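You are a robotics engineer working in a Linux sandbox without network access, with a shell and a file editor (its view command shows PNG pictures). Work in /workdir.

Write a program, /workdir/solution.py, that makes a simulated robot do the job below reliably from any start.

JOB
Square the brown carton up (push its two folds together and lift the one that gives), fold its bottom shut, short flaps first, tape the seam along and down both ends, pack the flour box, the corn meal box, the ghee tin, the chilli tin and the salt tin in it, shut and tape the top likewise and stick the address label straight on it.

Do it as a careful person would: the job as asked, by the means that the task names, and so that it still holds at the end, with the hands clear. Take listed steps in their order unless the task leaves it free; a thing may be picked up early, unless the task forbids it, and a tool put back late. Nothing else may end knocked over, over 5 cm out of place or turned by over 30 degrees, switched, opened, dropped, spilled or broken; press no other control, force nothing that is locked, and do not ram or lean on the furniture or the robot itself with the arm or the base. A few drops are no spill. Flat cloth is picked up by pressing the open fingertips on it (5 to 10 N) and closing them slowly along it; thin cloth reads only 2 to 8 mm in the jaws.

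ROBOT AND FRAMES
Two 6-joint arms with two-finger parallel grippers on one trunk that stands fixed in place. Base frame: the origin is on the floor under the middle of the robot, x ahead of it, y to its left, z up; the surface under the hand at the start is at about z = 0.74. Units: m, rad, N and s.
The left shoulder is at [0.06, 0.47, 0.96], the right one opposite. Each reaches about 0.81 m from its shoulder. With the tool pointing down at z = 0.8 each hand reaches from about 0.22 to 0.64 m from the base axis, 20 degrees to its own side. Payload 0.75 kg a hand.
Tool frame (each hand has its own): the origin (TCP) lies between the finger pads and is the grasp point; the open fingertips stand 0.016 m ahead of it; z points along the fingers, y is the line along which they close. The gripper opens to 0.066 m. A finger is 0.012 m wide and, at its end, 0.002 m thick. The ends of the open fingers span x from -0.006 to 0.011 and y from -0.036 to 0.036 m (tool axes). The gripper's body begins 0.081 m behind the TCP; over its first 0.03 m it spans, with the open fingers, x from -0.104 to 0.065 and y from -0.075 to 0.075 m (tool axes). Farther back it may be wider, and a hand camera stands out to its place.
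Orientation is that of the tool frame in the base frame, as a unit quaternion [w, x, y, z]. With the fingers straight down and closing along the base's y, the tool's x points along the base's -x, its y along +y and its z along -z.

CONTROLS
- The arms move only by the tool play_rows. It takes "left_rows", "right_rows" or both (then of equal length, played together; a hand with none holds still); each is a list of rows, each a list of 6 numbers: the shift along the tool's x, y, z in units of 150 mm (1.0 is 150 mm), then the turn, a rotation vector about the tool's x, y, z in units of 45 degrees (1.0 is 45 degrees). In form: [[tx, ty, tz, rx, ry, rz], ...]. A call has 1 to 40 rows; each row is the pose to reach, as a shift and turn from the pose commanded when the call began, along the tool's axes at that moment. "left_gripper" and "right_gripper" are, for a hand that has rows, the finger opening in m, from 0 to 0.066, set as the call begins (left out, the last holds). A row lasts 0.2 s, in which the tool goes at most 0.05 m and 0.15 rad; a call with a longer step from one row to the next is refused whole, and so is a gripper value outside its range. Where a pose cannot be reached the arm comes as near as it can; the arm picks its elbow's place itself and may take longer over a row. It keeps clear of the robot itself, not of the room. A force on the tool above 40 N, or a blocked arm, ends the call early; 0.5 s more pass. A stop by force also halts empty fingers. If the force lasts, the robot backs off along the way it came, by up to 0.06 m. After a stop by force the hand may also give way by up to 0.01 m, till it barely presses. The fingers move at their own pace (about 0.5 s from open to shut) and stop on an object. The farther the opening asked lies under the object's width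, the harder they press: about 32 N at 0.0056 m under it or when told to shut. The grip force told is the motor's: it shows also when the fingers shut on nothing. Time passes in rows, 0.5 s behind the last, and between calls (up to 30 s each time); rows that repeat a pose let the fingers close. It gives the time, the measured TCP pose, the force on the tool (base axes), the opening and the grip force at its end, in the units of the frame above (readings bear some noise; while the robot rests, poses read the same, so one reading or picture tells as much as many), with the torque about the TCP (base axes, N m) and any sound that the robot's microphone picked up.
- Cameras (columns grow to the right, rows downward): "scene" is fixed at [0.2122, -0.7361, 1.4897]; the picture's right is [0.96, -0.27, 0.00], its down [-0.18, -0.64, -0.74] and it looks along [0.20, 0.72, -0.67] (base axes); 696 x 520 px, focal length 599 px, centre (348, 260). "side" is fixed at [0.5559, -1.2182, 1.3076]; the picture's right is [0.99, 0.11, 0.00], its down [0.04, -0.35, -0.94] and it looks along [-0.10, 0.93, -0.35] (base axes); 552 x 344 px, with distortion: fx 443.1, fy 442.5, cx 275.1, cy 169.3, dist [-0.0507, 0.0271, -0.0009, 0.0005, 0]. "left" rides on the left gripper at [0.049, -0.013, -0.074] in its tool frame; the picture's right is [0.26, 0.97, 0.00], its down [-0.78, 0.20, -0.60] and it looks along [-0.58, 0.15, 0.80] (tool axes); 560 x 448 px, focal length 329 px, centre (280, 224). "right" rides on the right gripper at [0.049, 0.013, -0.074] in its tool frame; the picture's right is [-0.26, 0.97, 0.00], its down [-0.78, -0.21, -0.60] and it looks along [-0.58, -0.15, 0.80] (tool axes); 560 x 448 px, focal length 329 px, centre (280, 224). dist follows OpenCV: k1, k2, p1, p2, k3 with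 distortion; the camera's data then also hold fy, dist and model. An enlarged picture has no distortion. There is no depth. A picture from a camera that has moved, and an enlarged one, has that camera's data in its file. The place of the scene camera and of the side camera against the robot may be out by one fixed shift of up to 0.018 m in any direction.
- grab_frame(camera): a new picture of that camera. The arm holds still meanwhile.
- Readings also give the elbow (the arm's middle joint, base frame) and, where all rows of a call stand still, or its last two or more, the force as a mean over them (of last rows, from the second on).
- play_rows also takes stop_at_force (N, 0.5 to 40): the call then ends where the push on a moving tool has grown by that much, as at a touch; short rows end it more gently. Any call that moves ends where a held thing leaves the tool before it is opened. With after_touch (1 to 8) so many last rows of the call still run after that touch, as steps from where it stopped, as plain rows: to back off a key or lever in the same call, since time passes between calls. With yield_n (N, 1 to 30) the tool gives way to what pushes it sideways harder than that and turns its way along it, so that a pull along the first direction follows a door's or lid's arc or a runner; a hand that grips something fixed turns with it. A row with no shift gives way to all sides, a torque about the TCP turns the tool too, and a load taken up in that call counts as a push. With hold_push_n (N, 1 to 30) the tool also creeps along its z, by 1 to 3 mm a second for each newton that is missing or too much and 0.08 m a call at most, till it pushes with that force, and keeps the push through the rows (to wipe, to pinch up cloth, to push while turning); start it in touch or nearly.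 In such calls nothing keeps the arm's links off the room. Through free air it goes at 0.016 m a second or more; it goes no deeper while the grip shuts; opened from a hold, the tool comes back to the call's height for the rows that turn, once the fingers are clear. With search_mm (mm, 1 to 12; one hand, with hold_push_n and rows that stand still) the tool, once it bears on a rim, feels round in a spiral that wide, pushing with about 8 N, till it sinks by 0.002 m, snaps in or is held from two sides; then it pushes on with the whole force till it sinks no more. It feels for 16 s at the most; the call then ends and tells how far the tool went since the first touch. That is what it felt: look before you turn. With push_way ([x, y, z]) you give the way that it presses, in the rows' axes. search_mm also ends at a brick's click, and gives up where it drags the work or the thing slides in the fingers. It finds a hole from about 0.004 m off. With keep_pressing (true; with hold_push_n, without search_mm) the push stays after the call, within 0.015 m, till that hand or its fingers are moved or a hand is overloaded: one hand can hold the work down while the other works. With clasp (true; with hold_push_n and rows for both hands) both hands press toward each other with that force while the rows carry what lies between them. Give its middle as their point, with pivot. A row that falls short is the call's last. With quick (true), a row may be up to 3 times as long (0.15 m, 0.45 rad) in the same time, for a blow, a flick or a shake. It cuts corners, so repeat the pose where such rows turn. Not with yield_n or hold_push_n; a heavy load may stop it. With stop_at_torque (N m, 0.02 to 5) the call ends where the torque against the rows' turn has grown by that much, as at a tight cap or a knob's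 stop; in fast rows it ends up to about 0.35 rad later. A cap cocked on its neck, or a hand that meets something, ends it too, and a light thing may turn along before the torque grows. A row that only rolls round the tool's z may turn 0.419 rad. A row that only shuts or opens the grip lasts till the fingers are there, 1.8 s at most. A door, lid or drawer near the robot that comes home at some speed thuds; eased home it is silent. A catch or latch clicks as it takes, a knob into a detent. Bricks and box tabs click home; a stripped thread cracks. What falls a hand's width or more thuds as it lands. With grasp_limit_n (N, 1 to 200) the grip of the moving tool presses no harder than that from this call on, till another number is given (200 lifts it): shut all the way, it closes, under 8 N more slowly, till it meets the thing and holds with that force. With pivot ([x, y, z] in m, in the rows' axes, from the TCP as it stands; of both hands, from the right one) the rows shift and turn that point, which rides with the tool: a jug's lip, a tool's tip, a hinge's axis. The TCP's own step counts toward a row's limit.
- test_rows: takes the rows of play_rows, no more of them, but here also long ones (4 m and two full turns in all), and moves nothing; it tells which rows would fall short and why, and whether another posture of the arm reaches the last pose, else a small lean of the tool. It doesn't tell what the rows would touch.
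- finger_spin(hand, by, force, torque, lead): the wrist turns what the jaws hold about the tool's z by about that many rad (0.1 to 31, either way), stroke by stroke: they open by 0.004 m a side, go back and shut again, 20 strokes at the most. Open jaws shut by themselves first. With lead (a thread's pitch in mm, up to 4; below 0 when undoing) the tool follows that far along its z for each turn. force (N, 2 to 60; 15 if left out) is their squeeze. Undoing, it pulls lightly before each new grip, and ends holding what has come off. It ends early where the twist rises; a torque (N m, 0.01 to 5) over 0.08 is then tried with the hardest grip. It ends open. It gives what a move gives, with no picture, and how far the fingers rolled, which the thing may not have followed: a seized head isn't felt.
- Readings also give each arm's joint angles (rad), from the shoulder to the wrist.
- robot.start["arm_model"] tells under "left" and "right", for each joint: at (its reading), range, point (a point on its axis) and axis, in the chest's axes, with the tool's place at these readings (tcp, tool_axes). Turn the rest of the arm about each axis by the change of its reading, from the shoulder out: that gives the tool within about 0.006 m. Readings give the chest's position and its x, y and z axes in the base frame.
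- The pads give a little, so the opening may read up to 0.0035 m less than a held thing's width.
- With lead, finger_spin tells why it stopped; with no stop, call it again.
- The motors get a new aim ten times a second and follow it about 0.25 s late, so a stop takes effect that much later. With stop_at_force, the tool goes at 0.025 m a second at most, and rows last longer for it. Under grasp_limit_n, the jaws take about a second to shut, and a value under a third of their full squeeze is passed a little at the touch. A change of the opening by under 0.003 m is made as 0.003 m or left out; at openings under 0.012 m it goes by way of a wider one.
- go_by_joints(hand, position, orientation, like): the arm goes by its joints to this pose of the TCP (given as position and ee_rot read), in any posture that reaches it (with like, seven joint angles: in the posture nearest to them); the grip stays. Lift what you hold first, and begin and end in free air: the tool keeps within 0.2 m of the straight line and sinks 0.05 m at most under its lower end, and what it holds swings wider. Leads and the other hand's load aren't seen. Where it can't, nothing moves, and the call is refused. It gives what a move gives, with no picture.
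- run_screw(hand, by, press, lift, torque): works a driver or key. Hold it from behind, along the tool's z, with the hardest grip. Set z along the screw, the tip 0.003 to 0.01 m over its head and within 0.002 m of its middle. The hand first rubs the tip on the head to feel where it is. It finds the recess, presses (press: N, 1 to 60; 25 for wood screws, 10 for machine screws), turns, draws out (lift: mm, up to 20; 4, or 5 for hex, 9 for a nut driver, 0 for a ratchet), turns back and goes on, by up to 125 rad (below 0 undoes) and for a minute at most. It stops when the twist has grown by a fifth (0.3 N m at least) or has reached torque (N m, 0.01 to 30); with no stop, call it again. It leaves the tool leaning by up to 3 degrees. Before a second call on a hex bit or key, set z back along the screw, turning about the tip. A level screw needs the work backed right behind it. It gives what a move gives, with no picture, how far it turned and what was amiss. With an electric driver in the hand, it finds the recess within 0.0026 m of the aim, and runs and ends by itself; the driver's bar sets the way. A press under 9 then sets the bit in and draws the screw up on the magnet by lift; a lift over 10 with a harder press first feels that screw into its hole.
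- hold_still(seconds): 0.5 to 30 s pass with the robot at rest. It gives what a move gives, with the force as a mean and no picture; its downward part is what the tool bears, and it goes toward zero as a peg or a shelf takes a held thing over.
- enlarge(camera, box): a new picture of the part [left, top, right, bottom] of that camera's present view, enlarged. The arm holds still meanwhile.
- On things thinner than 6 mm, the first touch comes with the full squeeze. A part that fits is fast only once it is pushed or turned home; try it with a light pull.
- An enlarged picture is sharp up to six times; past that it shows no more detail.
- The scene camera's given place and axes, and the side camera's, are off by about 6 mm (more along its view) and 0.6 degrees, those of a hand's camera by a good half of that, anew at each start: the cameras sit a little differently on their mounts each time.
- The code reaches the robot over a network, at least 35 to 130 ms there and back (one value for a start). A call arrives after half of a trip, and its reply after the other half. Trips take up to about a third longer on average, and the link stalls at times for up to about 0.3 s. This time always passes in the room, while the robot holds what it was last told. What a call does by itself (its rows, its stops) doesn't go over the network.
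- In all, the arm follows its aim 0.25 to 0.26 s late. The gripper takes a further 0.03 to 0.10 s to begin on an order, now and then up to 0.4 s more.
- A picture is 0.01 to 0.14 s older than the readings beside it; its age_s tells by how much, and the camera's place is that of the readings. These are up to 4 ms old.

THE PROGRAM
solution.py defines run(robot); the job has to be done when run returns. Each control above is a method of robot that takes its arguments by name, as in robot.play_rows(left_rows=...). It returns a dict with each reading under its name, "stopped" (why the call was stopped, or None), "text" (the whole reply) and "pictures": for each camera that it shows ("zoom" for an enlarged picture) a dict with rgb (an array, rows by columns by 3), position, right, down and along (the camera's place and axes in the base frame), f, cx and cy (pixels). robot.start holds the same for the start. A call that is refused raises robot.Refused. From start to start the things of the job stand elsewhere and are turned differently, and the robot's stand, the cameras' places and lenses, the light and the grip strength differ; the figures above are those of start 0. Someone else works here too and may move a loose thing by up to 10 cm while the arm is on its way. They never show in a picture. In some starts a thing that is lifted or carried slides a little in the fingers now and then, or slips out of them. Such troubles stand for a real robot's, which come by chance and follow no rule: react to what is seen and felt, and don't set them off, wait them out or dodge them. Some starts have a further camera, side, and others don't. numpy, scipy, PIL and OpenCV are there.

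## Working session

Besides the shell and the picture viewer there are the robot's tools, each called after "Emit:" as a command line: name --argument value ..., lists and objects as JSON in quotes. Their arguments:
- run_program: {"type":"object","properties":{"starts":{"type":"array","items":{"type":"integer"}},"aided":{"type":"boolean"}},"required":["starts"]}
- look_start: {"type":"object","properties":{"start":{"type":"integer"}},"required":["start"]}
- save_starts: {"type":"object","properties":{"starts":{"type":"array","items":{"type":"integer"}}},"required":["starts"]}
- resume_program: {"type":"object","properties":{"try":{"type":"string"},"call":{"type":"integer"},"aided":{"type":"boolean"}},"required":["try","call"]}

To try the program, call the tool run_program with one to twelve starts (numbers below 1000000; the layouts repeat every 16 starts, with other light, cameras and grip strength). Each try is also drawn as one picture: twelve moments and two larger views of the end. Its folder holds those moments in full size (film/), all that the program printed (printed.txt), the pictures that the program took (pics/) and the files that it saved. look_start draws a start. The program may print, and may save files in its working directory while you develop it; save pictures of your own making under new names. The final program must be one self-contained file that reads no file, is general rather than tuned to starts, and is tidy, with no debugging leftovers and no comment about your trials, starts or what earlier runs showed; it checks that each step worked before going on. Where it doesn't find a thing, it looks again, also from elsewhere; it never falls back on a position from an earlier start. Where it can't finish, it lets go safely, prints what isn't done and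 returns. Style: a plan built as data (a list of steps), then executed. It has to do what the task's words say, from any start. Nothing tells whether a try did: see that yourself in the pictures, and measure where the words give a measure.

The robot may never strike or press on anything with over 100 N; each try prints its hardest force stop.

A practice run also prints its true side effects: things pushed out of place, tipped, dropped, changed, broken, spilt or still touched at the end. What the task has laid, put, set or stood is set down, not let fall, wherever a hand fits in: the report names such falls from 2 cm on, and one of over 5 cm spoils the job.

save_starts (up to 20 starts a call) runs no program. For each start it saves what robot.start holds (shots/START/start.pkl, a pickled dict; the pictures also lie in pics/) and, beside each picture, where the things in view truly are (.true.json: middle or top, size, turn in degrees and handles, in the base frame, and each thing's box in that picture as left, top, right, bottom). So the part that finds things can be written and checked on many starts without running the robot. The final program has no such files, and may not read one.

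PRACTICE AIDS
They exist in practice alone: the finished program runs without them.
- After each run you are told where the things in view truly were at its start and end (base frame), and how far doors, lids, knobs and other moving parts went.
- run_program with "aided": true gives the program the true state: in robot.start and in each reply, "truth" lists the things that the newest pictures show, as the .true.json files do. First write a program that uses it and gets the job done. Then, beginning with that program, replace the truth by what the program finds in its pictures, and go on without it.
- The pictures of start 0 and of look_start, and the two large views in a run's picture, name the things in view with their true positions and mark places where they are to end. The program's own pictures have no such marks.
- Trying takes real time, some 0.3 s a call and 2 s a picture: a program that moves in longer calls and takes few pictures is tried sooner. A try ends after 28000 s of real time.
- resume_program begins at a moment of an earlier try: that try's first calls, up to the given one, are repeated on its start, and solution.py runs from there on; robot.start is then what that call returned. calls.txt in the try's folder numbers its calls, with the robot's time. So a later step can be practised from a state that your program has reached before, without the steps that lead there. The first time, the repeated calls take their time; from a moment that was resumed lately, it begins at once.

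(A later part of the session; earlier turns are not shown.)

```bash
cd /workdir/dev; cat j0.py j1.py
```

```text
# ---------------------------------------------------------------- finding things

GOODS = ("flour box", "corn meal box", "ghee tin", "chilli tin", "salt tin")
ARM_DOUBT = [0.012, 0.012, 0.015, 0.03, 0.03, 0.05] + [0.006] * 3 + [0.002] * 3
PLATFORM = 0.17


class Job(Bot):
    """The robot, and what it has found out about the things on the table."""

    def __init__(self, robot):
        super().__init__(robot)
        self.box = self.shear = self.flaps = self.views = None
        self.near = self.far = self.left = None
        self.grip = self.gun_home = None
        self.spots, self.sites, self.packed = {}, {}, set()
        self.upright = self.unbroken = self.has_gun = False
        self.attempt = 0

    def view(self, arm):
        return View(self.robot.grab_frame(camera=arm.name)["pictures"][arm.name], arm)

    def aim_at(self, arm, target, lean=15, distance=0.36, swing=0):
        """The pose for a picture of target from the side of the arm's shoulder, or as near to that as the arm reaches."""
        target = np.array([*target[:2], TABLE + 0.02])
        out = heading(math.atan2(*(target - arm.shoulder)[1::-1]) + rad(swing))
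        for more in (0, 10, -10, 20, -20, 30):
            T = arm.gaze(target - distance * slant(lean + more, out), target, -out)
            if 0.25 < arm.span(T) < REACH and at(T, HAND)[:, 0].min() > 0.08:
                break
        return T

    def look(self, arm, target, *how):
        self.ready(arm, [self.aim_at(arm, target, *how)])
        return self.view(arm)

    def park(self, *arms):
        for arm in arms or self.arms:
            self.ready(arm, [arm.park])

    def wait(self, seconds):
        self.took(self.robot.hold_still(seconds=seconds))


def cardboard(views):
    return [view.colour("brown") * (1 - view.colour("orange")) for view in views]


def spot_flat_carton(job):
    """Roughly where the flat carton lies, give or take a half turn."""
    views = []
    for arm in job.arms:
        views.append(job.look(arm, [0.42, 0.06 + 0.12 * job.attempt * arm.side], 25, 0.42))
        job.park(arm)
    masks = cardboard(views)
    seeds = [[*p, a] for p in blobs(views, masks, TABLE, 0.3) for a in np.radians(range(0, 180, 15))]
    return search(placed([FLAT.reshape(-1, 3)]), seeds, [0.02, 0.02, 0.1], views, masks)[:1]


def varied_looks(arm, target, count=7):
    """Poses that show target and differ in their joint angles as much as can be."""
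    found = []
    for x, y, z, roll in itertools.product((0.24, 0.33, 0.42), (-0.06, 0.06, 0.18, 0.3), (1.08, 1.15), range(-120, 121, 40)):
        T = arm.gaze(np.array([x, target[1] + arm.side * y, z]), target, -heading(rad(roll)))
        hand = at(T, HAND)
        if hand[:, 2].min() > 0.93 and 0.15 < hand[:, 0].min() and hand[:, 0].max() < target[0] + 0.1 and arm.span(T) < REACH:
            q, miss = arm.ik(T, [0.8, 0.3, 1.3, 0, 1.3, 0.5], 20)
            if miss < 3e-4 and q[4] > 0 and arm.room(q, [T]) > 0.3:
                found.append((q, T))
    chosen = found[:1]
    while len(chosen) < min(count, len(found)):
        chosen.append(max(found, key=lambda f: min(np.linalg.norm((f[0] - q) * [2, 2, 2, 1, 1.5, 0.6]) for q, _ in chosen)))
    return [T for _, T in sorted(chosen, key=lambda f: f[0][5])]


def calibrate(job):
    """Find the flat carton, and from many views of it by how much the joints' readings and the cameras are out."""
    job.park()
    job.move({}, grips={job.L: 0.066, job.R: 0.066})
    errors = lambda x, arm: np.split(x[3:15] if arm is job.L else x[15:], 2)
    for guess in spot_flat_carton(job):
        views = []
        for arm in job.arms:
            for T in varied_looks(arm, np.array([*guess[:2], TABLE])):
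                job.ready(arm, [T])
                views.append(job.view(arm))
            job.park(arm)
        masks, cameras = cardboard(views), lambda x: [view.placed(*errors(x, view.arm)) for view in views]
        x, share, n = max((fit(placed(FLAT), np.r_[guess - [0, 0, half], np.zeros(24)], [0.05, 0.05, 0.2] + 2 * ARM_DOUBT, views, masks,
                               (60, 45, 32, 24, 16, 12, 8, 6, 4, 4, 4), cameras) for half in (0, math.pi)), key=lambda f: f[1])
        log("   calibrated", x[:3], round(share, 2), n, mm(x[3:15]), mm(x[15:]))  #D
        if share > 0.7:
            for arm in job.arms:
                arm.calibrate(*errors(x, arm))
            for view, camera in zip(views, cameras(x)):
                view.camera = camera
            job.box = level([*x[:2], TABLE], x[2])
            check_flat(job)  #D
            job.near = -table_edge(views, -X, (-0.46, -0.15), (-0.4, 0.6), -PLATFORM)
            job.far = max(job.near + 0.36, at(job.box, FLAT)[..., 0].max())


def may_lie(job, name):
    """A test of whether a thing may be at a place, given where the others are."""
    def test(p):
        others = [F for other, F in job.spots.items() if other != name and F[2, 3] == TABLE]
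        side = p[1] > -0.05 if name in GOODS else p[1] < (job.spots["tape gun"][1, 3] - 0.05 if name == "label" else 0)
        return side and p[0] > job.near - 0.02 and all(np.linalg.norm(p - F[:2, 3]) > 0.04 for F in others)
    return test


def seek(job, name, views=()):
    """Find a thing: in the views at hand, else where it was seen last, else all over its side of the table."""
    arm = job.L if name in GOODS else job.R
    targets = [[x, y] for y in ((0.3, 0.5, 0.12) if arm is job.L else (-0.2, -0.4)) for x in (0.3, 0.46, 0.62)]
    looks = [(job.spots[name][:2, 3], 15, 0.34, swing) for swing in (0, 45) if name in job.spots]
    looks += [(target, lean, 0.38, swing) for lean, swing in ((20, 0), (30, -30 * arm.side)) for target in targets]
    F = find(name, views, may_lie(job, name))
    while F is None and looks:
        F = find(name, [job.look(arm, *looks.pop(0))], may_lie(job, name))
    if F is None:
        raise Trouble(f"the {name} was not found")
    job.spots[name] = F
    check_spot(job, name)  #D
    return F


def survey(job):
    """Find the goods, the tape gun, the label and the table's left edge."""
    views = [job.look(job.L, [job.near + x, y], 20, 0.38) for x, y in ((0.12, 0.28), (0.12, 0.5), (0.35, 0.5), (0.35, 0.28))]
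    job.left = table_edge(views, Y, (0.5, 0.85), (job.near, job.near + 0.4), 0.56)
    for name in GOODS:
        seek(job, name, views)
    job.park(job.L)
    views = [job.look(job.R, [job.near + 0.25, y], 20, 0.38) for y in (-0.2, -0.38)]
    for name in ("tape gun", "label"):
        seek(job, name, views)
    job.park(job.R)


def around(guess):
    """Values of x, y and yaw round those of guess."""
    return [np.r_[guess[:2] + d, guess[2] + a] for d in itertools.product((-0.12, -0.06, 0, 0.06, 0.12), repeat=2) for a in (-0.4, 0, 0.4)]


def measure(job, shape, guess, doubt, height, hinges=()):
    """Look at the carton with both hands and fit shape to it; the first three values are its x, y and yaw."""
    guess = np.array(guess, float)
    for attempt in range(3):
        job.views, middle = [], np.array([*guess[:2], TABLE + height / 2])
        for arm in job.arms:
            eye = [max(middle[0] - 0.1, 0.24) + 0.03 * attempt, middle[1] + arm.side * 0.27, TABLE + 0.33 + 0.4 * height]
            job.ready(arm, [arm.gaze(np.array(eye), middle)])
            job.views.append(job.view(arm))
        masks, start = cardboard(job.views), guess
        for _ in range(4):
            x, share, n = fit(shape, start, doubt, job.views, masks, (30, 22, 16, 12, 8, 6, 5, 5))
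            log("   measure", mm(x[:2]), np.degrees(x[2:]).round(1), round(share, 2), n, "views", job.views[0].n)  #D
            start = swing(coverage(shape, job.views, masks), x, hinges)
            if start is x and share > 0.55 and n > 60:
                job.box = level([*x[:2], TABLE], x[2])
                return x
            if share < 0.45 or start is x:
                seeds = [np.r_[place, rest[3:]] for place in around(guess) for rest in (guess, start)]
                start = search(shape, seeds, [0.02, 0.02, 0.1] + [0] * (len(guess) - 3), job.views, masks)[0]
        guess = start
    raise Trouble("the carton could not be measured")


def values_of(F):
    return [*F[:2, 3], yaw_of(F)]


def measure_flat(job):
    """Find the flat carton again."""
    measure(job, placed(FLAT), values_of(job.box), [0.03, 0.03, 0.15], 0)
    check_flat(job)  #D
    return job.box


def standing(job):
    """The shape of the standing box: x, y, yaw, the angles of its left, right, near and far upper flaps, and shear."""
    return lambda v: placed(carton([v[3], v[5], v[4], v[6]], [job.upright * math.pi / 2] * 4, v[7]))(v)


def measure_box(job, B, long, short):
    """Find the standing box near B, and the angles of its upper flaps, which should be near these."""
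    guess = values_of(B) + [rad(long), rad(long), rad(short), rad(short), 0]
    doubt = [0.03, 0.03, 0.15, 0.2, 0.2] + [0.05 if short > 80 else 0.2] * 2 + [0.02 if job.upright else 0.1]
    job.flaps = np.degrees(measure(job, standing(job), guess, doubt, 0.16 if job.upright else 0.25, range(3, 7))[3:7])
    check_box(job)  #D


def watch_box(job, view):
    """A function that tells where the box has gone since this view, from a new picture of the same hand in the same place."""
    B, shape = job.box, placed(standing(job)([0, 0, 0, *np.radians(job.flaps), 0]) - TABLE * UP)

    def seen(guess, view):
        masks = cardboard([view])
        for start in (lambda: guess, lambda: search(shape, around(guess), [0.02, 0.02, 0.1], [view], masks)[0]):
            x, share, n = fit(shape, start(), [0.03, 0.03, 0.15], [view], masks, (22, 16, 12, 8, 6, 5, 5))
            log("      watch", mm(x[:2]), round(deg(x[2]), 1), round(share, 2), n)  #D
            if share > 0.6 and n > 40:
                return x
        return guess

    first = last = seen(np.array(values_of(B)), view)

    def frame():
        nonlocal last
        last = seen(last, job.view(view.arm))
        x = values_of(B) + last - first
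        job.box = level([*x[:2], TABLE], x[2])
        return job.box

    return frame


# ---------------------------------------------------------------- room to work

BOX_DISCS = [(x, 0, 0.036, 0.042) for x in (-0.027, 0, 0.027)]
DISCS = {
    "flour box": BOX_DISCS, "corn meal box": BOX_DISCS,
    "ghee tin": [(0, 0, 0.027, 0.042)], "chilli tin": [(0, 0, 0.023, 0.036)], "salt tin": [(0, 0, 0.023, 0.036)],
    "tape gun": [(0.035, 0.009, 0.056, 0.058), (0.1, -0.03, 0.025, 0.058), (0.14, -0.05, 0.018, 0.058)]
    + [(x, -0.017, 0.015, 0.046) for x in np.arange(-0.145, -0.02, 0.02)],
    "label": [(0.026, 0, 0.08, 0.078), (-0.03, 0, 0.048, 0.078)],
}
GUN_RESERVE = 0.033
HAND_AT_GUN = np.array([[x, 0.04, 0] for x in (-0.06, -0.08, -0.1)])
FINGERS = np.array([[x, s * y, z] for s in (-1, 1) for x, y, z in ((0, 0.036, TIP), (0.011, 0.038, 0), (-0.011, 0.038, 0),
                                                                   (0.018, 0.044, -0.025), (-0.018, 0.044, -0.025), (0, 0.055, -0.05))])


def discs(job, names):
    """These things as upright discs: x, y, radius and top."""
    return np.array([[*at(job.spots[name], [x, y, 0])[:2], r, TABLE + top] for name in names for x, y, r, top in DISCS[name]] + [[9, 9, 0, 0]])


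def clearance(points, obstacles):
    beside = np.linalg.norm(points[..., None, :2] - obstacles[:, :2], axis=-1) - obstacles[:, 2]
    return np.maximum(beside, points[..., None, 2] - obstacles[:, 3]).min((-1, -2))


def rim_points(long, wide, z=0.0):
    """Points round a rectangle."""
    ts = np.linspace(-0.5, 0.5, 9)
    return np.array([[long * a, wide * b, z] for t in ts for s in (-0.5, 0.5) for a, b in ((t, s), (s, t))])


def hand_points(poses):
    return np.concatenate([at(T, np.vstack([FINGERS, HAND[2:]])) for T in poses])


Work = collections.namedtuple("Work", "left right outline support uses_gun", defaults=[False])


def margins(job, work, frames):
    """By how much, at each of these frames, the work stays in reach, on the table and clear of gun, label and robot."""
    frames = np.array(frames)
    world = lambda p: np.einsum("nij,pj->npi", frames[:, :3, :3], np.array(p)) + frames[:, None, :3, 3]
    outline = world(work.outline)
    points = np.concatenate([outline, world(hand_points(work.left + work.right))], 1)
    reach = [REACH - np.linalg.norm(world([at(T, [0, 0, -0.2]) for T in poses]) - arm.shoulder, axis=2).max(1)
             for arm, poses in zip(job.arms, (work.left, work.right)) if poses]
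    if work.uses_gun:
        reach[1] -= GUN_RESERVE
        reach.append(clearance(outline, np.array([[*p[:2], 0.018, 9] for p in at(job.spots["tape gun"], HAND_AT_GUN)])))
    return np.array(reach + [frames[:, 0, 3] - job.near - work.support, job.far + 0.01 - outline[..., 0].max(1),
                             np.maximum(points[..., 0] - PLATFORM, points[..., 2] - 0.84).min(1) - 0.005,
                             clearance(points, discs(job, ("tape gun", "label"))) - 0.008])


def suits(job, work, F):
    return margins(job, work, [F]).min() > 0


def site(job, work, yaws, liked):
    """The frame that leaves the work the widest margin and, of those with enough, lies nearest to the one liked."""
    frames = [level([x, y, TABLE], rad(a)) for x in np.arange(job.near + work.support - 0.02, job.far - 0.1, 0.01)
              for y in np.arange(-0.08, 0.22, 0.01) for a in yaws]
    least = np.concatenate([margins(job, work, frames[i:i + 200]).min(0) for i in range(0, len(frames), 200)])
    far = [np.linalg.norm(F[:2, 3] - liked[:2, 3]) + 0.15 * abs(wrap(yaw_of(F) - yaw_of(liked))) for F in frames]
    best = frames[np.argmax(np.minimum(least, 0.012) - 0.05 * np.array(far))]
    log("   site", mm(best[:2, 3]), round(deg(yaw_of(best))), mm(margins(job, work, [best])[:, 0]))  #D
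    return best


# ---------------------------------------------------------------- the goods

def facing(job, name, lean):
    """The frame of one of the goods, turned as far as it looks the same, that leaves the hand most room."""
    F, L = job.spots[name], job.L
    home = math.atan2(*(L.shoulder - F[:3, 3])[1::-1])
    turns = np.radians(range(-90, 91, 15)) if "tin" in name else wrap(yaw_of(F) - home + np.array([0, math.pi]))
    others = discs(job, [other for other in job.spots if other != name])
    if job.upright:
        others = np.vstack([others, [[*p[:2], 0.01, TABLE + 0.15] for p in at(job.box, rim_points(0.33, 0.27))]])

    def merit(turn):
        T = level(F[:3, 3], home + turn) @ grip_of(name, lean)
        return min(clearance(hand_points([T]), others), REACH - L.span(T), 0.015) - 0.005 * abs(turn)

    return level(F[:3, 3], home + max(turns, key=merit))


def within_reach(job, T):
    """T, leant by up to 8 degrees about the fingertips if that brings the wrist within reach."""
    out = np.cross(UP, T[:3, 3] - job.L.shoulder)
    for lean in (0, 3, 6, 8):
        leant = swung(T, at(T, [0, 0, TIP]), out, -rad(lean))
        if job.L.span(leant) < REACH - 0.005:
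            break
    return leant


def above(arm, T, height):
    """T raised by height, and drawn in toward the shoulder as far as the arm needs."""
    return arm.drawn_in(shifted(T, height * UP), REACH)


def draw_near(job, name):
    """Slide a thing that is out of the grip's reach toward the shoulder, with the shut fingers on its top."""
    L, F = job.L, job.spots[name]
    out = unit((F[:3, 3] - L.shoulder) * [1, 1, 0])
    T = tip(F[:3, 3] + THINGS[name].size[2] * UP, axes(slant(38, out), x=-out))
    way = np.linalg.norm((F[:3, 3] - L.shoulder)[:2]) - 0.56
    job.ready(L, [shifted(T, 0.08 * UP - 0.06 * out), T, shifted(T, -way * out)])
    job.move({L: shifted(T, 0.02 * UP)}, grips={L: 0})
    job.settle(L)
    job.move({L: T}, pushes={L: -5 * UP}, step=0.008)
    job.move({L: shifted(T, -way * out)}, pushes={L: -5 * UP - 3 * out}, step=0.01)
    job.move({L: shifted(L.aim, 0.08 * UP)}, grips={L: 0.066})
    job.spots[name] = shifted(F, -way * out)


def pick(job, name, lean):
    """Take one of the goods in the left hand. Returns its frame as it was taken and the tool's pose in that, or None."""
    L, H = job.L, grip_of(name, lean)
    seek(job, name)
    F = facing(job, name, lean)
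    if L.span(within_reach(job, F @ H)) > REACH + 0.004:
        return draw_near(job, name)
    T = within_reach(job, F @ H)
    job.ready(L, [above(L, T, 0.15), T])
    job.move({L: above(L, T, 0.05)}, grips={L: 0.066})
    F = track(name, job.view(L), F)
    if F is None:
        job.move({L: above(L, T, 0.15)})
        return None
    job.spots[name], T = F, within_reach(job, F @ H)
    job.settle(L)
    job.move({L: [above(L, T, 0.035), T]}, step=0.012)
    brief("at " + name, "L", False)  #D
    if abs(L.lag[2]) < 0.008:
        job.move({}, grips={L: 0}, rest=5, grasp_limit_n=15)
        brief("shut", "L", False)  #D
        if holds(job, name):
            return F, shifted(inv(F) @ T, -(L.lag @ F[:3, :3]) * [1, 0, 1])
    job.move({}, grips={L: 0.066}, rest=2)
    job.move({L: above(L, T, 0.15)})
    return None


def holds(job, name):
    return abs(job.L.gap - THINGS[name].size[1] + 0.001) < 0.005


def set_down(job, name, goal, H, height):
    """Lower what the left hand holds at H from this height to the frame goal(), and let go there. Returns whether it could."""
    L = job.L
    for _ in range(3):
        for _ in range(2):
            G = goal()
            T, rise = within_reach(job, G @ H), TABLE + height - G[2, 3]
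            job.ready(L, [above(L, T, rise), T])
            if not holds(job, name):
                return False
        job.settle(L)
        job.move({L: shifted(T, 0.006 * UP)}, step=0.012)
        job.move({L: T}, pushes={L: -2.5 * UP}, step=0.008, rest=1)
        brief("down " + name, "L")  #D
        if not holds(job, name):
            return False
        if L.tips[2] < at(T, [0, 0, TIP])[2] + 0.02:
            L.hold(None)
            job.move({L: L.T}, grips={L: min(L.gap + 0.01, 0.066)}, rest=2)
            job.move({L: above(L, T, 0.05)}, step=0.015)
            job.move({L: above(L, T, max(rise, 0.12))})
            job.spots[name] = G
            return True
        job.move({L: above(L, T, rise)}, step=0.02)
    return False


def transfer(job, name, goal, lean, height):
    """Bring one of the goods to the frame goal(its present frame), over everything up to this height."""
    L = job.L
    for _ in range(6):
        F, H = pick(job, name, lean) or (None, None)
        if F is None:
            continue
        L.hold(1.2)
        job.move({L: above(L, F @ H, 0.03)}, step=0.012)
        if holds(job, name):
            job.move({L: above(L, F @ H, height)}, step=0.02)
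        if holds(job, name) and set_down(job, name, lambda: goal(F), H, height):
            return
        if holds(job, name):
            set_down(job, name, lambda: F, H, height)
        L.hold(None)
        job.move({L: above(L, L.aim, max(TABLE + 0.2 - L.tips[2], 0.0))}, grips={L: 0.066})
    raise Trouble(f"the {name} could not be picked up and carried")


def set_aside(job, name, taken, box):
    """Move one of the goods to the nearest spot that is clear of the points taken, of the box and of the others."""
    def goal(F):
        others = discs(job, [other for other in GOODS if other != name])
        size = THINGS[name].size[0] / 2
        spots = np.array([[x, y, TABLE] for x in np.arange(max(job.near + 0.02 + size, 0.27), 0.58, 0.01)
                          for y in np.arange(0.3, job.left - 0.02 - size, 0.01)])
        gaps = np.minimum.reduce([clearance(spots[:, None], others) - size - 0.035,
                                  np.linalg.norm(spots[:, None, :2] - taken[:, :2], axis=2).min(1) - size - 0.025,
                                  np.linalg.norm(spots[:, None, :2] - box[:, :2], axis=2).min(1) - 0.11])
        best = np.argmax(np.minimum(gaps, 0.015) - 0.03 * np.linalg.norm(spots - F[:3, 3], axis=1))
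        log("   aside", name, mm(spots[best]), mm(gaps[best]))  #D
        return level(spots[best], yaw_of(F))

    transfer(job, name, goal, 0, 0.065)
```

```bash
cd /workdir/dev; cat poses.py j2.py
```

```text
# ---------------------------------------------------------------- where the hands go on the carton
#
# The flat carton's frame has x toward the fold that gives. The box's frame stands on the table, with x along the
# seam toward its near end and y toward the right arm. Flap angles are in degrees from upright, inward.

HIGH, LOW = 0.1788, 0.105
ROLLER = np.array([0.141, -0.050, 0.0])
LABEL_ASIDE = 0.031
HOOK = 0.016


def folds_shift(angle):
    """How far the flat carton is pushed along by the time its short walls have risen to this angle."""
    return 0.1425 * (1 - math.cos(rad(min(angle, 90)))) * np.interp(angle, [25, 60], [0, 1])


def behind_fold(angle, out=0.0, up=0.0):
    """The left hand behind the fold that stays down, with the short walls at this angle."""
    z, lean = np.interp(angle, [25, 35, 88], [0.003, 0.005, 0.011]), np.interp(angle, [35, 88], [14, 48])
    return tip([folds_shift(angle) - 0.185 - out, 0, z + up], axes(slant(lean, X), x=-X))


def on_fold(angle, out=0.0, up=0.0, lean=13):
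    """The right hand with one fingertip at the hinge of the fold that gives and the other on top of it."""
    lean = np.interp(angle, [10, 45, 100, 137], [lean, 30, 30, 15])
    across = slant(90 + lean, -X)
    hinge = np.array([0.03 + folds_shift(angle) + SHORT * math.cos(rad(angle)) + out, 0, BOARD + SHORT * math.sin(rad(angle)) + up])
    return tip(hinge + HOOK / 2 * across, axes(slant(lean, -X), y=across))


def at_tube(side, away):
    """A hand against a short wall of the open tube, where it is well above the table before and after standing it up."""
    up = unit(UP - Y)
    return tip([side * (0.1086 + away), -0.04, 0.145], axes(-side * X - 0.25 * up, x=-up))


def by_flap(out, top, angle, radius, off):
    """The point at radius from a flap's hinge and off its outer face; out is the way that its wall faces."""
    t, short = rad(angle), abs(out[0]) > 0.5
    hinge = (top - 0.006) * UP + LONG / 2 * out if short else (top - 0.0025) * UP + SHORT / 2 * out
    return hinge + radius * (math.cos(t) * UP - math.sin(t) * out) + off * (math.sin(t) * UP + math.cos(t) * out)


def outward(kind, side):
    return side * X if kind == "short" else -side * Y


def bottom_flap(kind, side, angle, off=0.005):
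    """A hand on the outside of a bottom flap."""
    out = outward(kind, side)
    if kind == "short":
        R = axes(slant(np.interp(angle, [0, 60, 90, 130], [35, 30, 15, 8]), -out), y=X)
        return tip(by_flap(out, HIGH, angle, np.interp(angle, [0, 90, 130], [0.06, 0.047, 0.04]), off), R)
    return tip(by_flap(out, HIGH, angle, np.interp(angle, [30, 90], [0.064, 0.05]), off), axes(slant(50, -out), x=out))


def top_hand(kind, side, angle):
    """How a hand is turned, and how far it keeps aside, at a top flap."""
    out = outward(kind, side)
    if kind == "long":
        return axes(slant(np.interp(angle, [-12, 20, 70], [0, 20, 28]), -out), x=out), 0.032 * side * X
    if side > 0:
        return axes(slant(np.interp(angle, [-12, 10, 120], [5, 25, 15]), -X), x=-Y), -0.01 * Y
    return axes(unit(slant(22, -Y) + 0.1 * X), x=Y), -0.01 * Y


def top_flap(kind, side, angle, off=0.005):
    """A hand on the outside of a top flap."""
    out, (R, aside) = outward(kind, side), top_hand(kind, side, angle)
    if angle > 0:
        return tip(by_flap(out, LOW, angle, np.interp(angle, [30, 90], [0.062, 0.05 if kind == "long" else 0.045]), off) + aside, R)
    return tip(by_flap(out, LOW, angle, FLAP, 0) - 0.019 * UP + (off + 0.003) * out + aside, R)


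def inside_flap(kind, side, angle, off=0.004):
    """A hand on the inside of a top flap."""
    out, (R, aside) = outward(kind, side), top_hand(kind, side, 20)
    if kind == "long":
        R, aside = axes(slant(28, -out), x=out), 0 * X
        off += max(0, 0.017 * math.tan(rad(28 + angle)))
    return tip(by_flap(out, LOW, angle, np.interp(-angle, [90, 125], [0.06, 0.055]), -off) + aside, R)


def over_seam(top, z, s=0.035):
    """The left hand astride the seam, on both long flaps."""
    return tip([s, 0, top + z], axes(slant(20, -X), x=X))


def beside_seam(top, z):
    """The left hand on its own side of the lid, out of the gun's way."""
    return tip([0, -0.05, top + z], axes(slant(48, Y), x=-Y))


def presser(yaw, s, z):
    """The left hand with its fingertips on the far short flap and its body over the near one; yaw is the box's."""
    toward = heading(rad(146) - yaw + math.pi)
    return tip([s, -0.055, LOW - 0.006 + z], axes(slant(46, toward), x=np.cross(toward, UP)))


def at_full_box(side, away):
    """A hand against a long wall of the upright box."""
    return tip([0, -side * (0.0816 + away), 0.065], axes(slant(30, side * Y), x=-side * Y))


def at_wall(side, away):
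    """A hand that lies level against a long wall while the bottom is up."""
    T = tip([0, -side * (0.0786 + away), 0], axes(slant(87, side * Y), x=-UP))
    return shifted(swung(T, np.zeros(3), Y, rad(45)), [0.035, 0, 0.145])


def on_gun(lean, x):
    """The right hand on the handle, in the frame of the gun: x toward the roller, z through the roll's hub."""
    return tip([x, -0.0167, -0.026], axes(slant(lean, X), y=-Y))


def gun_at(top, s, z, pitch, yaw=0, aside=0, tilt=11):
    """The gun with its roller at s along the seam and z over the lid, its handle pitched toward the near end and tilted to the right."""
    R = rotm(X, -rad(tilt)) @ rotm(UP, rad(yaw)) @ rotm(Y, rad(pitch)) @ np.column_stack([-UP, -X, Y])
    return pose(np.array([s, aside, top + z]) - R @ ROLLER, R)


def on_far_end(z, off=0.0):
    return -0.122 - off, z, np.interp(z, [-0.06, -0.01], [-4, 4]), 0, 0.004


def on_seam(s, off=0.0):
    return s, 0.016 + off, 11, 0, -0.002


def on_near_end(z, off=0.0):
    return 0.124 + off, z, 55, 12, -0.006, 6


def laying(angle, z=0.0):
    """The right hand with the label's near end, while its far end is on the lid and it slopes at this angle."""
    return tip([-0.057 + 0.104 * math.cos(rad(angle)), LABEL_ASIDE, LOW + 0.104 * math.sin(rad(angle)) + z], axes(slant(48, -X), y=-UP))


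def on_lid(s, z, aside=0.0):
    """A hand that presses on the label."""
    return tip([s, LABEL_ASIDE + aside, LOW + z], axes(slant(12, -Y), x=Y))


def both_hands(poses):
    return poses(1), poses(-1)


def lying(shear):
    """The box's frame, in that of the open tube, such that its short walls are where the hands take the tube's."""
    R = np.column_stack([-X, -UP, -Y])
    return pose([0.04 * math.tan(shear), 0, 0.0786 * math.cos(shear)] - R @ [0, 0, 0.1275], R)


def on_end(angle, height):
    """The box's frame, in the one that it had bottom up, when tipped over its far end with its middle at this height."""
    return pose(height * UP, rotm(Y, -rad(angle))) @ pose(-0.1 * UP)


def grip_of(name, lean):
    """The tool's pose on one of the goods, whose x axis points to the wrist's side."""
    return tip([0, 0, THINGS[name].size[2] - 0.019], axes(slant(lean, -X), x=X))


ON_LONG_FLAP = tip([0, -0.0768, HIGH + 0.045], axes(slant(35, -X), y=-Y))
ON_SHORT_FLAP = tip([0.105, 0, 0.03], axes(-slant(35, Y), y=-X))
ON_LABEL = tip([-0.047, 0, 0], axes(slant(52, X), y=-UP))
OVERTURNED = pose(HIGH * UP, rotm(Y, math.pi))
ON_HANDLE, SAGGED = on_gun(16, -0.044), on_gun(46, -0.038)
BEFORE_THE_FAR_END = (-0.15, 0.05, 8, 0, 0.035)
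GUN_PLACES = [BEFORE_THE_FAR_END, on_far_end(-0.07, 0.015), on_far_end(-0.01), (-0.124, 0.022, 8), on_seam(-0.086, 0.016), on_seam(0.116, 0.008),
              on_near_end(0.02, 0.008), on_near_end(-0.046, 0.018)]
SLOTS = [(level([-0.058, 0.031, 0.0072], rad(-40)), 15), (level([-0.058, -0.035, 0.0072], rad(40)), 15), (level([-0.008, 0, 0.0072], 0), 15),
         (level([0.053, 0, 0.0072], rad(90)), 0), (level([0.053, 0, 0.0492], rad(90)), 0)]

SQUARING = Work([behind_fold(2, 0.01), behind_fold(90), shifted(lying(0) @ at_tube(1, 0.035), 0.07 * X)],
                [on_fold(2, 0.007), on_fold(94), on_fold(137), shifted(lying(0) @ at_tube(-1, 0.035), 0.07 * X)], rim_points(0.36, 0.26), 0.085)
SHUTTING = Work(*both_hands(lambda side: [bottom_flap("short", side, a) for a in (0, 90, 150)] + [at_tube(side, 0.04)] + [ON_LONG_FLAP] * (side > 0)),
                rim_points(0.22, 0.17), 0.09)
TAPING = {top: Work([over_seam(top, 0.06), beside_seam(top, 0)], [gun_at(top, *place) @ SAGGED for place in GUN_PLACES],
                    np.vstack([rim_points(0.217, 0.157), [-0.2, 0, top]]), 0.055, True) for top in (HIGH, LOW)}
TAPING[HIGH].left.extend([bottom_flap("long", 1, 90), at_wall(1, 0.035), on_end(90, 0.1086) @ at_wall(1, 0.02)])
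TAPING[HIGH].right.extend([bottom_flap("long", -1, 90), at_wall(-1, 0.035), on_end(90, 0.1086) @ at_wall(-1, 0.04)])
PACKING = Work(*both_hands(lambda side: [place(kind, side, a) for kind in ("long", "short")
                                         for place, a in ((inside_flap, 0), (inside_flap, -102), (top_flap, -55), (top_flap, 90))]
                           + [shifted(F @ grip_of("ghee tin", lean), 0.13 * UP) for F, lean in SLOTS if side > 0]
                           + [OVERTURNED @ ON_SHORT_FLAP] * (side < 0)),
               np.vstack([rim_points(0.217, 0.157), rim_points(0.37, 0.15, 0.085), rim_points(0.21, 0.31, 0.085)]), 0.075)
LABELLING = Work([], [laying(50, 0.05), laying(0), on_lid(-0.05, 0.03), on_lid(0.05, 0.03)], rim_points(0.217, 0.157), 0.05)


# ---------------------------------------------------------------- squaring the carton up

def make_room(job):
    """Choose where each part of the job is done, and set aside the goods that stand in the way."""
    F, sites = job.box, job.sites
    sites["squaring"] = F if ready_to_square(job) else site(job, SQUARING, range(-105, -74, 10), F)
    sites["bottom"] = site(job, TAPING[HIGH], range(155, 171, 5), level([job.near + 0.14, 0.02, TABLE], rad(155)))
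    sites["shutting"] = site(job, SHUTTING, [90], sites["bottom"])
    sites["packing"] = site(job, PACKING, range(135, 171, 5), sites["bottom"])
    sites["top"] = site(job, TAPING[LOW], range(135, 171, 5), sites["packing"])
    sites["label"] = site(job, LABELLING, range(135, 171, 5), sites["top"])
    names = in_the_way(job)
    for name in names:
        taken, box = room_needed(job)
        set_aside(job, name, taken[taken[:, 2] < TABLE + 0.06], box)
    if names:
        measure_flat(job)


def room_needed(job):
    """Points that the carton and the left hand will take up in squaring it, and the rim of the open box in packing it."""
    sites = job.sites
    return (np.vstack([at(C, SQUARING.outline) for C in sliding_way(job, job.box, sites["squaring"])]
                      + [at(sites["squaring"], hand_points(SQUARING.left)), at(sites["shutting"], rim_points(0.26, 0.3))]),
            at(sites["packing"], rim_points(0.33, 0.27)))


def in_the_way(job, margin=0.015):
    """The goods that stand too near the room needed, from left to right."""
    taken, box = room_needed(job)
    return [name for name in sorted(GOODS, key=lambda name: -job.spots[name][1, 3])
            if clearance(taken, discs(job, [name])) < margin or np.linalg.norm(box - job.spots[name][:3, 3], axis=1).min() < 0.075 + margin]


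def ready_to_square(job):
    return suits(job, SQUARING, job.box) and abs(wrap(yaw_of(job.box) + math.pi / 2)) < rad(20)


def sliding_way(job, F, goal):
    """Frames from F to goal on which the flat carton stays off the table's far part."""
    way = [blend(F, goal, s) for s in np.linspace(0, 1, 9)]
    return [shifted(C, min(0, job.far + 0.003 - at(C, FLAT)[..., 0].max()) * X) for C in way]


def slide_flat(job):
    """Slide and turn the flat carton, with both hands pressing on it, to where it can be squared up."""
    for _ in range(6):
        F, goal = job.box, job.sites["squaring"]
        if ready_to_square(job):
            return
        turn = np.clip(wrap(yaw_of(goal) - yaw_of(F)), -1.2, 1.2)
        way = sliding_way(job, F, level(goal[:3, 3], yaw_of(F) + turn))
        across = F[:3, :3].T @ heading(math.pi / 2 - turn / 2)

        def hand(arm, C, z=0.0):
            p = at(C, np.clip(0.13 * arm.side * across - 0.03 * F[0, :3], [-0.14, -0.09, 0], [0.14, 0.09, 0])) + (0.008 + z) * UP
            out = (p - arm.shoulder) * [1, 1, 0]
            return tip(p, axes(slant(np.interp(np.linalg.norm(out), [0.55, 0.7], [12, 36]), unit(out)), x=-out))

        for arm in job.arms:
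            job.ready(arm, [hand(arm, F, 0.13)] + [hand(arm, C) for C in way])
        job.move({arm: hand(arm, F, 0.025) for arm in job.arms}, grips={job.L: 0, job.R: 0})
        job.settle(*job.arms)
        job.move({arm: hand(arm, F) for arm in job.arms}, pushes={arm: -6 * UP for arm in job.arms}, step=0.01)
        drag = {arm: 2.5 * unit(hand(arm, way[-1])[:3, 3] - hand(arm, way[-2])[:3, 3] + 1e-6) - 6 * UP for arm in job.arms}
        job.move({arm: [hand(arm, C) for C in way[1:]] for arm in job.arms}, pushes=drag, step=0.012, rest=1)
        brief("slid")  #D
        job.move({arm: hand(arm, way[-1], 0.015) for arm in job.arms}, step=0.008)
        job.move({arm: hand(arm, way[-1], 0.15) for arm in job.arms}, grips={job.L: 0.066, job.R: 0.066})
        job.box = way[-1]
        measure_flat(job)
    if margins(job, SQUARING, [job.box]).min() < -0.012:
        raise Trouble("the flat carton could not be slid to a clear place")


def lift_fold(job, lean):
    """Push the folds together, lift the one that gives and lead it up till the walls stand. Returns whether they do."""
    L, R, F = job.L, job.R, job.box
    ex = F[:3, 0]
    left, right = lambda *how: F @ behind_fold(*how), lambda angle, out=0, up=0: F @ on_fold(angle, out, up, lean)
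    span = lambda: np.linalg.norm(R.tips - L.tips)

    def lead(angles, force, down, step=0.01):
        low = angles[0] < 20
        stopped = job.move({L: [left(a) for a in angles], R: [right(a) for a in angles]}, step=step, rest=int(low),
                           pushes={L: force * ex - 1.5 * low * UP, R: -force * ex - down * UP})
        brief(f"to{angles[-1]} span={mm(span())} slack={mm((R.lag - L.lag) @ ex)}")  #D
        return not stopped and (R.lag - L.lag) @ ex < 0.022

    job.ready(L, [left(2, 0.01, 0.12), left(2), left(90)])
    job.ready(R, [right(2, 0.007, 0.12), right(2), right(94), right(137)])
    job.move({L: left(2, 0.01, 0.015), R: right(2, 0.007, 0.015)}, grips={L: 0.04, R: HOOK})
    job.settle(L, R)
    job.move({L: left(2, 0.008), R: right(2, 0.007)}, pushes={L: -1.5 * UP, R: -2 * UP}, step=0.008, rest=1)
    held, flat = lead([2], 8, 1.5, 0.008), span()
    if held and lead([10], 17, 0, 0.006) and lead([25, 35], 7, 2):
        if span() > flat - 0.008:
            lead([2], 4, 0)
        elif lead([45], 5, 3) and lead([58, 70, 80, 92], 4, 5):
            return True
    job.move({arm: shifted(arm.aim, -0.025 * arm.side * ex) for arm in job.arms}, step=0.008)
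    job.move({arm: shifted(arm.aim, 0.18 * UP) for arm in job.arms})
    return False


def break_in(job):
    """Lead the lifted fold on past square and hold it there, so that the walls stay standing."""
    L, R, F = job.L, job.R, job.box
    ex = F[:3, 0]
    job.move({R: F @ on_fold(94)}, pushes={R: -4 * ex - 8 * UP}, rest=1)
    brief("press")  #D
    job.move({L: [shifted(L.aim, -0.03 * ex + 0.04 * UP), shifted(L.aim, -0.14 * ex + 0.2 * UP)]})
    job.move({R: [F @ on_fold(a) for a in np.linspace(94, 137, 6)]}, pushes={R: -6 * UP}, step=0.008)
    brief("over")  #D
    job.wait(8)
    job.move({R: [F @ on_fold(a) for a in np.linspace(137, 94, 6)]}, pushes={R: -3 * UP}, step=0.008)
    brief("back")  #D
    job.move({R: [shifted(R.aim, 0.03 * ex + 0.012 * UP), shifted(R.aim, 0.05 * ex + 0.08 * UP)]}, step=0.012)
    brief("free")  #D


def tube(values):
    return placed(carton([0] * 4, [0] * 4, values[3], LYING))(values)


def square_up(job):
    slide_flat(job)
    F = job.box
    lifted = lift_fold(job, (13, 18, 10, 22, 15)[job.attempt])
    if lifted:
        break_in(job)
    job.move({}, grips={job.L: 0.066, job.R: 0.066})
    guess = values_of(shifted(F, 0.08 * F[:3, 0])) + [0.2] if lifted else values_of(F) + [rad(88)]
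    job.shear = measure(job, tube, guess, [0.03, 0.03, 0.15, 0.4], 0.15 * lifted, [3])[3]
    state("tube")  #D


# ---------------------------------------------------------------- turning and moving the box

def tumbling(E, goal, middle):
    """Frames on which the box turns about its middle from E to goal, just off the table."""
    corners = slab([0, 0, middle], [0.217, 0.157, 2 * middle])
    way = [blend(E @ pose(middle * UP), goal @ pose(middle * UP), s) @ pose(-middle * UP) for s in np.linspace(0, 1, 7)]
    return [shifted(C, (TABLE + 0.018 - at(C, corners)[:, 2].min()) * UP) for C in way] + [goal]


def carry_by_flap(job, arm, H, way):
    """Pinch a flap, with the tool at H in the box's frame, and lead the box through the frames of way."""
    poses = [C @ H for C in way]
    job.ready(arm, [shifted(backed(poses[0], 0.075), 0.06 * UP), backed(poses[0], 0.07)] + poses)
    job.move({arm: backed(poses[0], 0.065)}, grips={arm: 0.055})
    job.settle(arm)
    job.move({arm: poses[0]}, step=0.015)
    job.move({}, grips={arm: 0}, rest=3, grasp_limit_n=200)
    brief("pinch", arm.name[0].upper())  #D
    held = 0.0006 < arm.gap < 0.007 and not job.move({arm: poses[1:-1]}, step=0.015, turn=0.08)
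    brief("over", arm.name[0].upper())  #D
    if held:
        job.move({arm: poses[-1]}, step=0.008, rest=1)
        brief("down", arm.name[0].upper())  #D
    job.move({}, grips={arm: 0.035}, rest=2)
    job.move({arm: [backed(arm.aim, 0.07), shifted(backed(arm.aim, 0.08), 0.04 * UP)]}, step=0.02)
    job.move({}, grips={arm: 0.066})
    return held


def clasp(job, hand, way, gap):
    """Take the box between both hands, at hand(side, away) in its frame, and lead it through the frames of way."""
    arms = job.arms
    hands = lambda C, away=0: {arm: C @ hand(arm.side, away) for arm in arms}
    squeeze = lambda C: {arm: 6 * (hands(C)[arm] - hands(C, 1)[arm])[:3, 3] for arm in arms}
    for arm in arms:
        beside = hands(way[0], 0.035)[arm]
        job.ready(arm, [shifted(beside, 0.12 * UP), beside] + [hands(C)[arm] for C in way])
    job.move(hands(way[0], 0.03), grips={arm: gap for arm in arms})
    job.settle(*arms)
    job.move(hands(way[0]), pushes=squeeze(way[0]), step=0.01)
    brief("clasp")  #D
    held = sum(arm.lag @ arm.push / 6 for arm in arms) > -0.014
    if held:
        job.move({arm: [hands(C)[arm] for C in way[1:-1]] for arm in arms}, pushes=squeeze(way[-1]), step=0.015, turn=0.08)
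        brief("over")  #D
        job.move(hands(way[-1]), pushes=squeeze(way[-1]), step=0.008, turn=0.08)
        brief("down")  #D
    C = way[-1 if held else 0]
    job.move(hands(C, 0.015), step=0.006)
    job.move({arm: [T, shifted(T, (TABLE + 0.27 - T[2, 3]) * UP)] for arm, T in hands(C, 0.045).items()})
    job.move({}, grips={arm: 0.066 for arm in arms})
    return held


def stand_up(job):
    """Stand the tube on its top flaps, so that its bottom is up."""
    E, goal = job.box @ lying(job.shear), job.sites["shutting"]
    if clasp(job, at_tube, [E] + tumbling(E, goal, 0.1275), 0.042):
        measure_box(job, goal, 0, 0)
    else:
        job.shear = measure(job, tube, values_of(job.box) + [job.shear], [0.03, 0.03, 0.15, 0.4], 0.15, [3])[3]


def shift_open_box(job, name, work):
    """Carry the box, bottom up, by a long flap to the site of this name unless it is near enough."""
    goal = job.sites[name]
    for _ in range(3):
        B = job.box
        if abs(wrap(yaw_of(B) - yaw_of(goal))) < rad(9) and (suits(job, work, B) or apart(B, goal)[0] < 0.008):
            return
        way = [B] + [shifted(blend(B, goal, s), 0.012 * UP) for s in np.linspace(0, 1, 5)] + [goal]
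        measure_box(job, goal if carry_by_flap(job, job.L, ON_LONG_FLAP, way) else B, 0, job.flaps[2:].mean())
    if margins(job, work, [job.box]).min() < -0.015:
        raise Trouble("the box could not be brought to a good place")


# ---------------------------------------------------------------- flaps

def follow(job, arms, stages, place, normal, force=None):
    """Lead hands through stages (angle, more force), each pushing along its normal with what it takes to keep up."""
    force = force or {arm: 0.0 for arm in arms}
    for angle, more in stages:
        n = {arm: normal(arm, angle) for arm in arms}
        if job.move({arm: place(arm, angle) for arm in arms}, pushes={arm: (force[arm] + more) * n[arm] for arm in arms}, step=0.012):
            raise Trouble("a hand was stopped at a flap")
        for arm in arms:
            force[arm] = np.clip(force[arm] + more + 0.8 * (arm.lag @ n[arm]) / arm.give(n[arm]), 0, 14)
        state(f"{angle} " + " ".join(f"{force[arm]:.1f} {mm(arm.lag)}" for arm in arms)) if VERBOSE or (angle, more) == stages[-1] else 0  #D
    return force


def inward(B, kind):
    """The way to push a flap shut, by hand and angle."""
    return lambda arm, a: B[:3, :3] @ -(math.cos(rad(max(a, 0))) * outward(kind, arm.side) + math.sin(rad(max(a, 0))) * UP)


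FOLDING = [(0, 1), (8, 4), (16, 1), (25, 0), (35, 0), (48, 0), (62, 0), (76, 0), (90, 0)]


def fold_bottom(job, kind, beyond, hold):
    """Fold a pair of the bottom's flaps in and on through the angles beyond, and hold them there for some seconds."""
    B, arms = job.box, job.arms
    place = lambda arm, angle, off=0.005: B @ bottom_flap(kind, arm.side, angle, off)
    for arm in arms:
        job.ready(arm, [shifted(place(arm, 0, 0.035), 0.05 * UP)] + [place(arm, a) for a in [0, 45, 90] + beyond])
    job.move({arm: place(arm, 0, 0.03) for arm in arms}, grips={arm: 0.05 * (kind == "long") for arm in arms})
    job.settle(*arms)
    follow(job, arms, FOLDING + [(a, 0) for a in beyond], place, inward(B, kind))
    job.wait(hold)
    back = [(120, 0.005), (90, 0.005), (80, 0.03)] if kind == "short" else [(60, 0.005), (30, 0.02), (10, 0.035)]
    job.move({arm: [place(arm, *way) for way in back] for arm in arms}, step=0.02)
    job.move({arm: shifted(arm.aim, (TABLE + 0.29 - arm.tips[2]) * UP) for arm in arms})
    job.move({}, grips={arm: 0.066 for arm in arms})
    state("off")  #D


def fold_bottom_short(job):
    shift_open_box(job, "shutting", SHUTTING)
    fold_bottom(job, "short", [105, 120, 135, 150], 10)
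    measure_box(job, job.box, 0, 88)


def fold_bottom_long(job):
    if abs(job.flaps[0]) < 15:
        shift_open_box(job, "bottom", TAPING[HIGH])
    fold_bottom(job, "long", [90], 6)
    measure_box(job, job.box, 48, 88)
```

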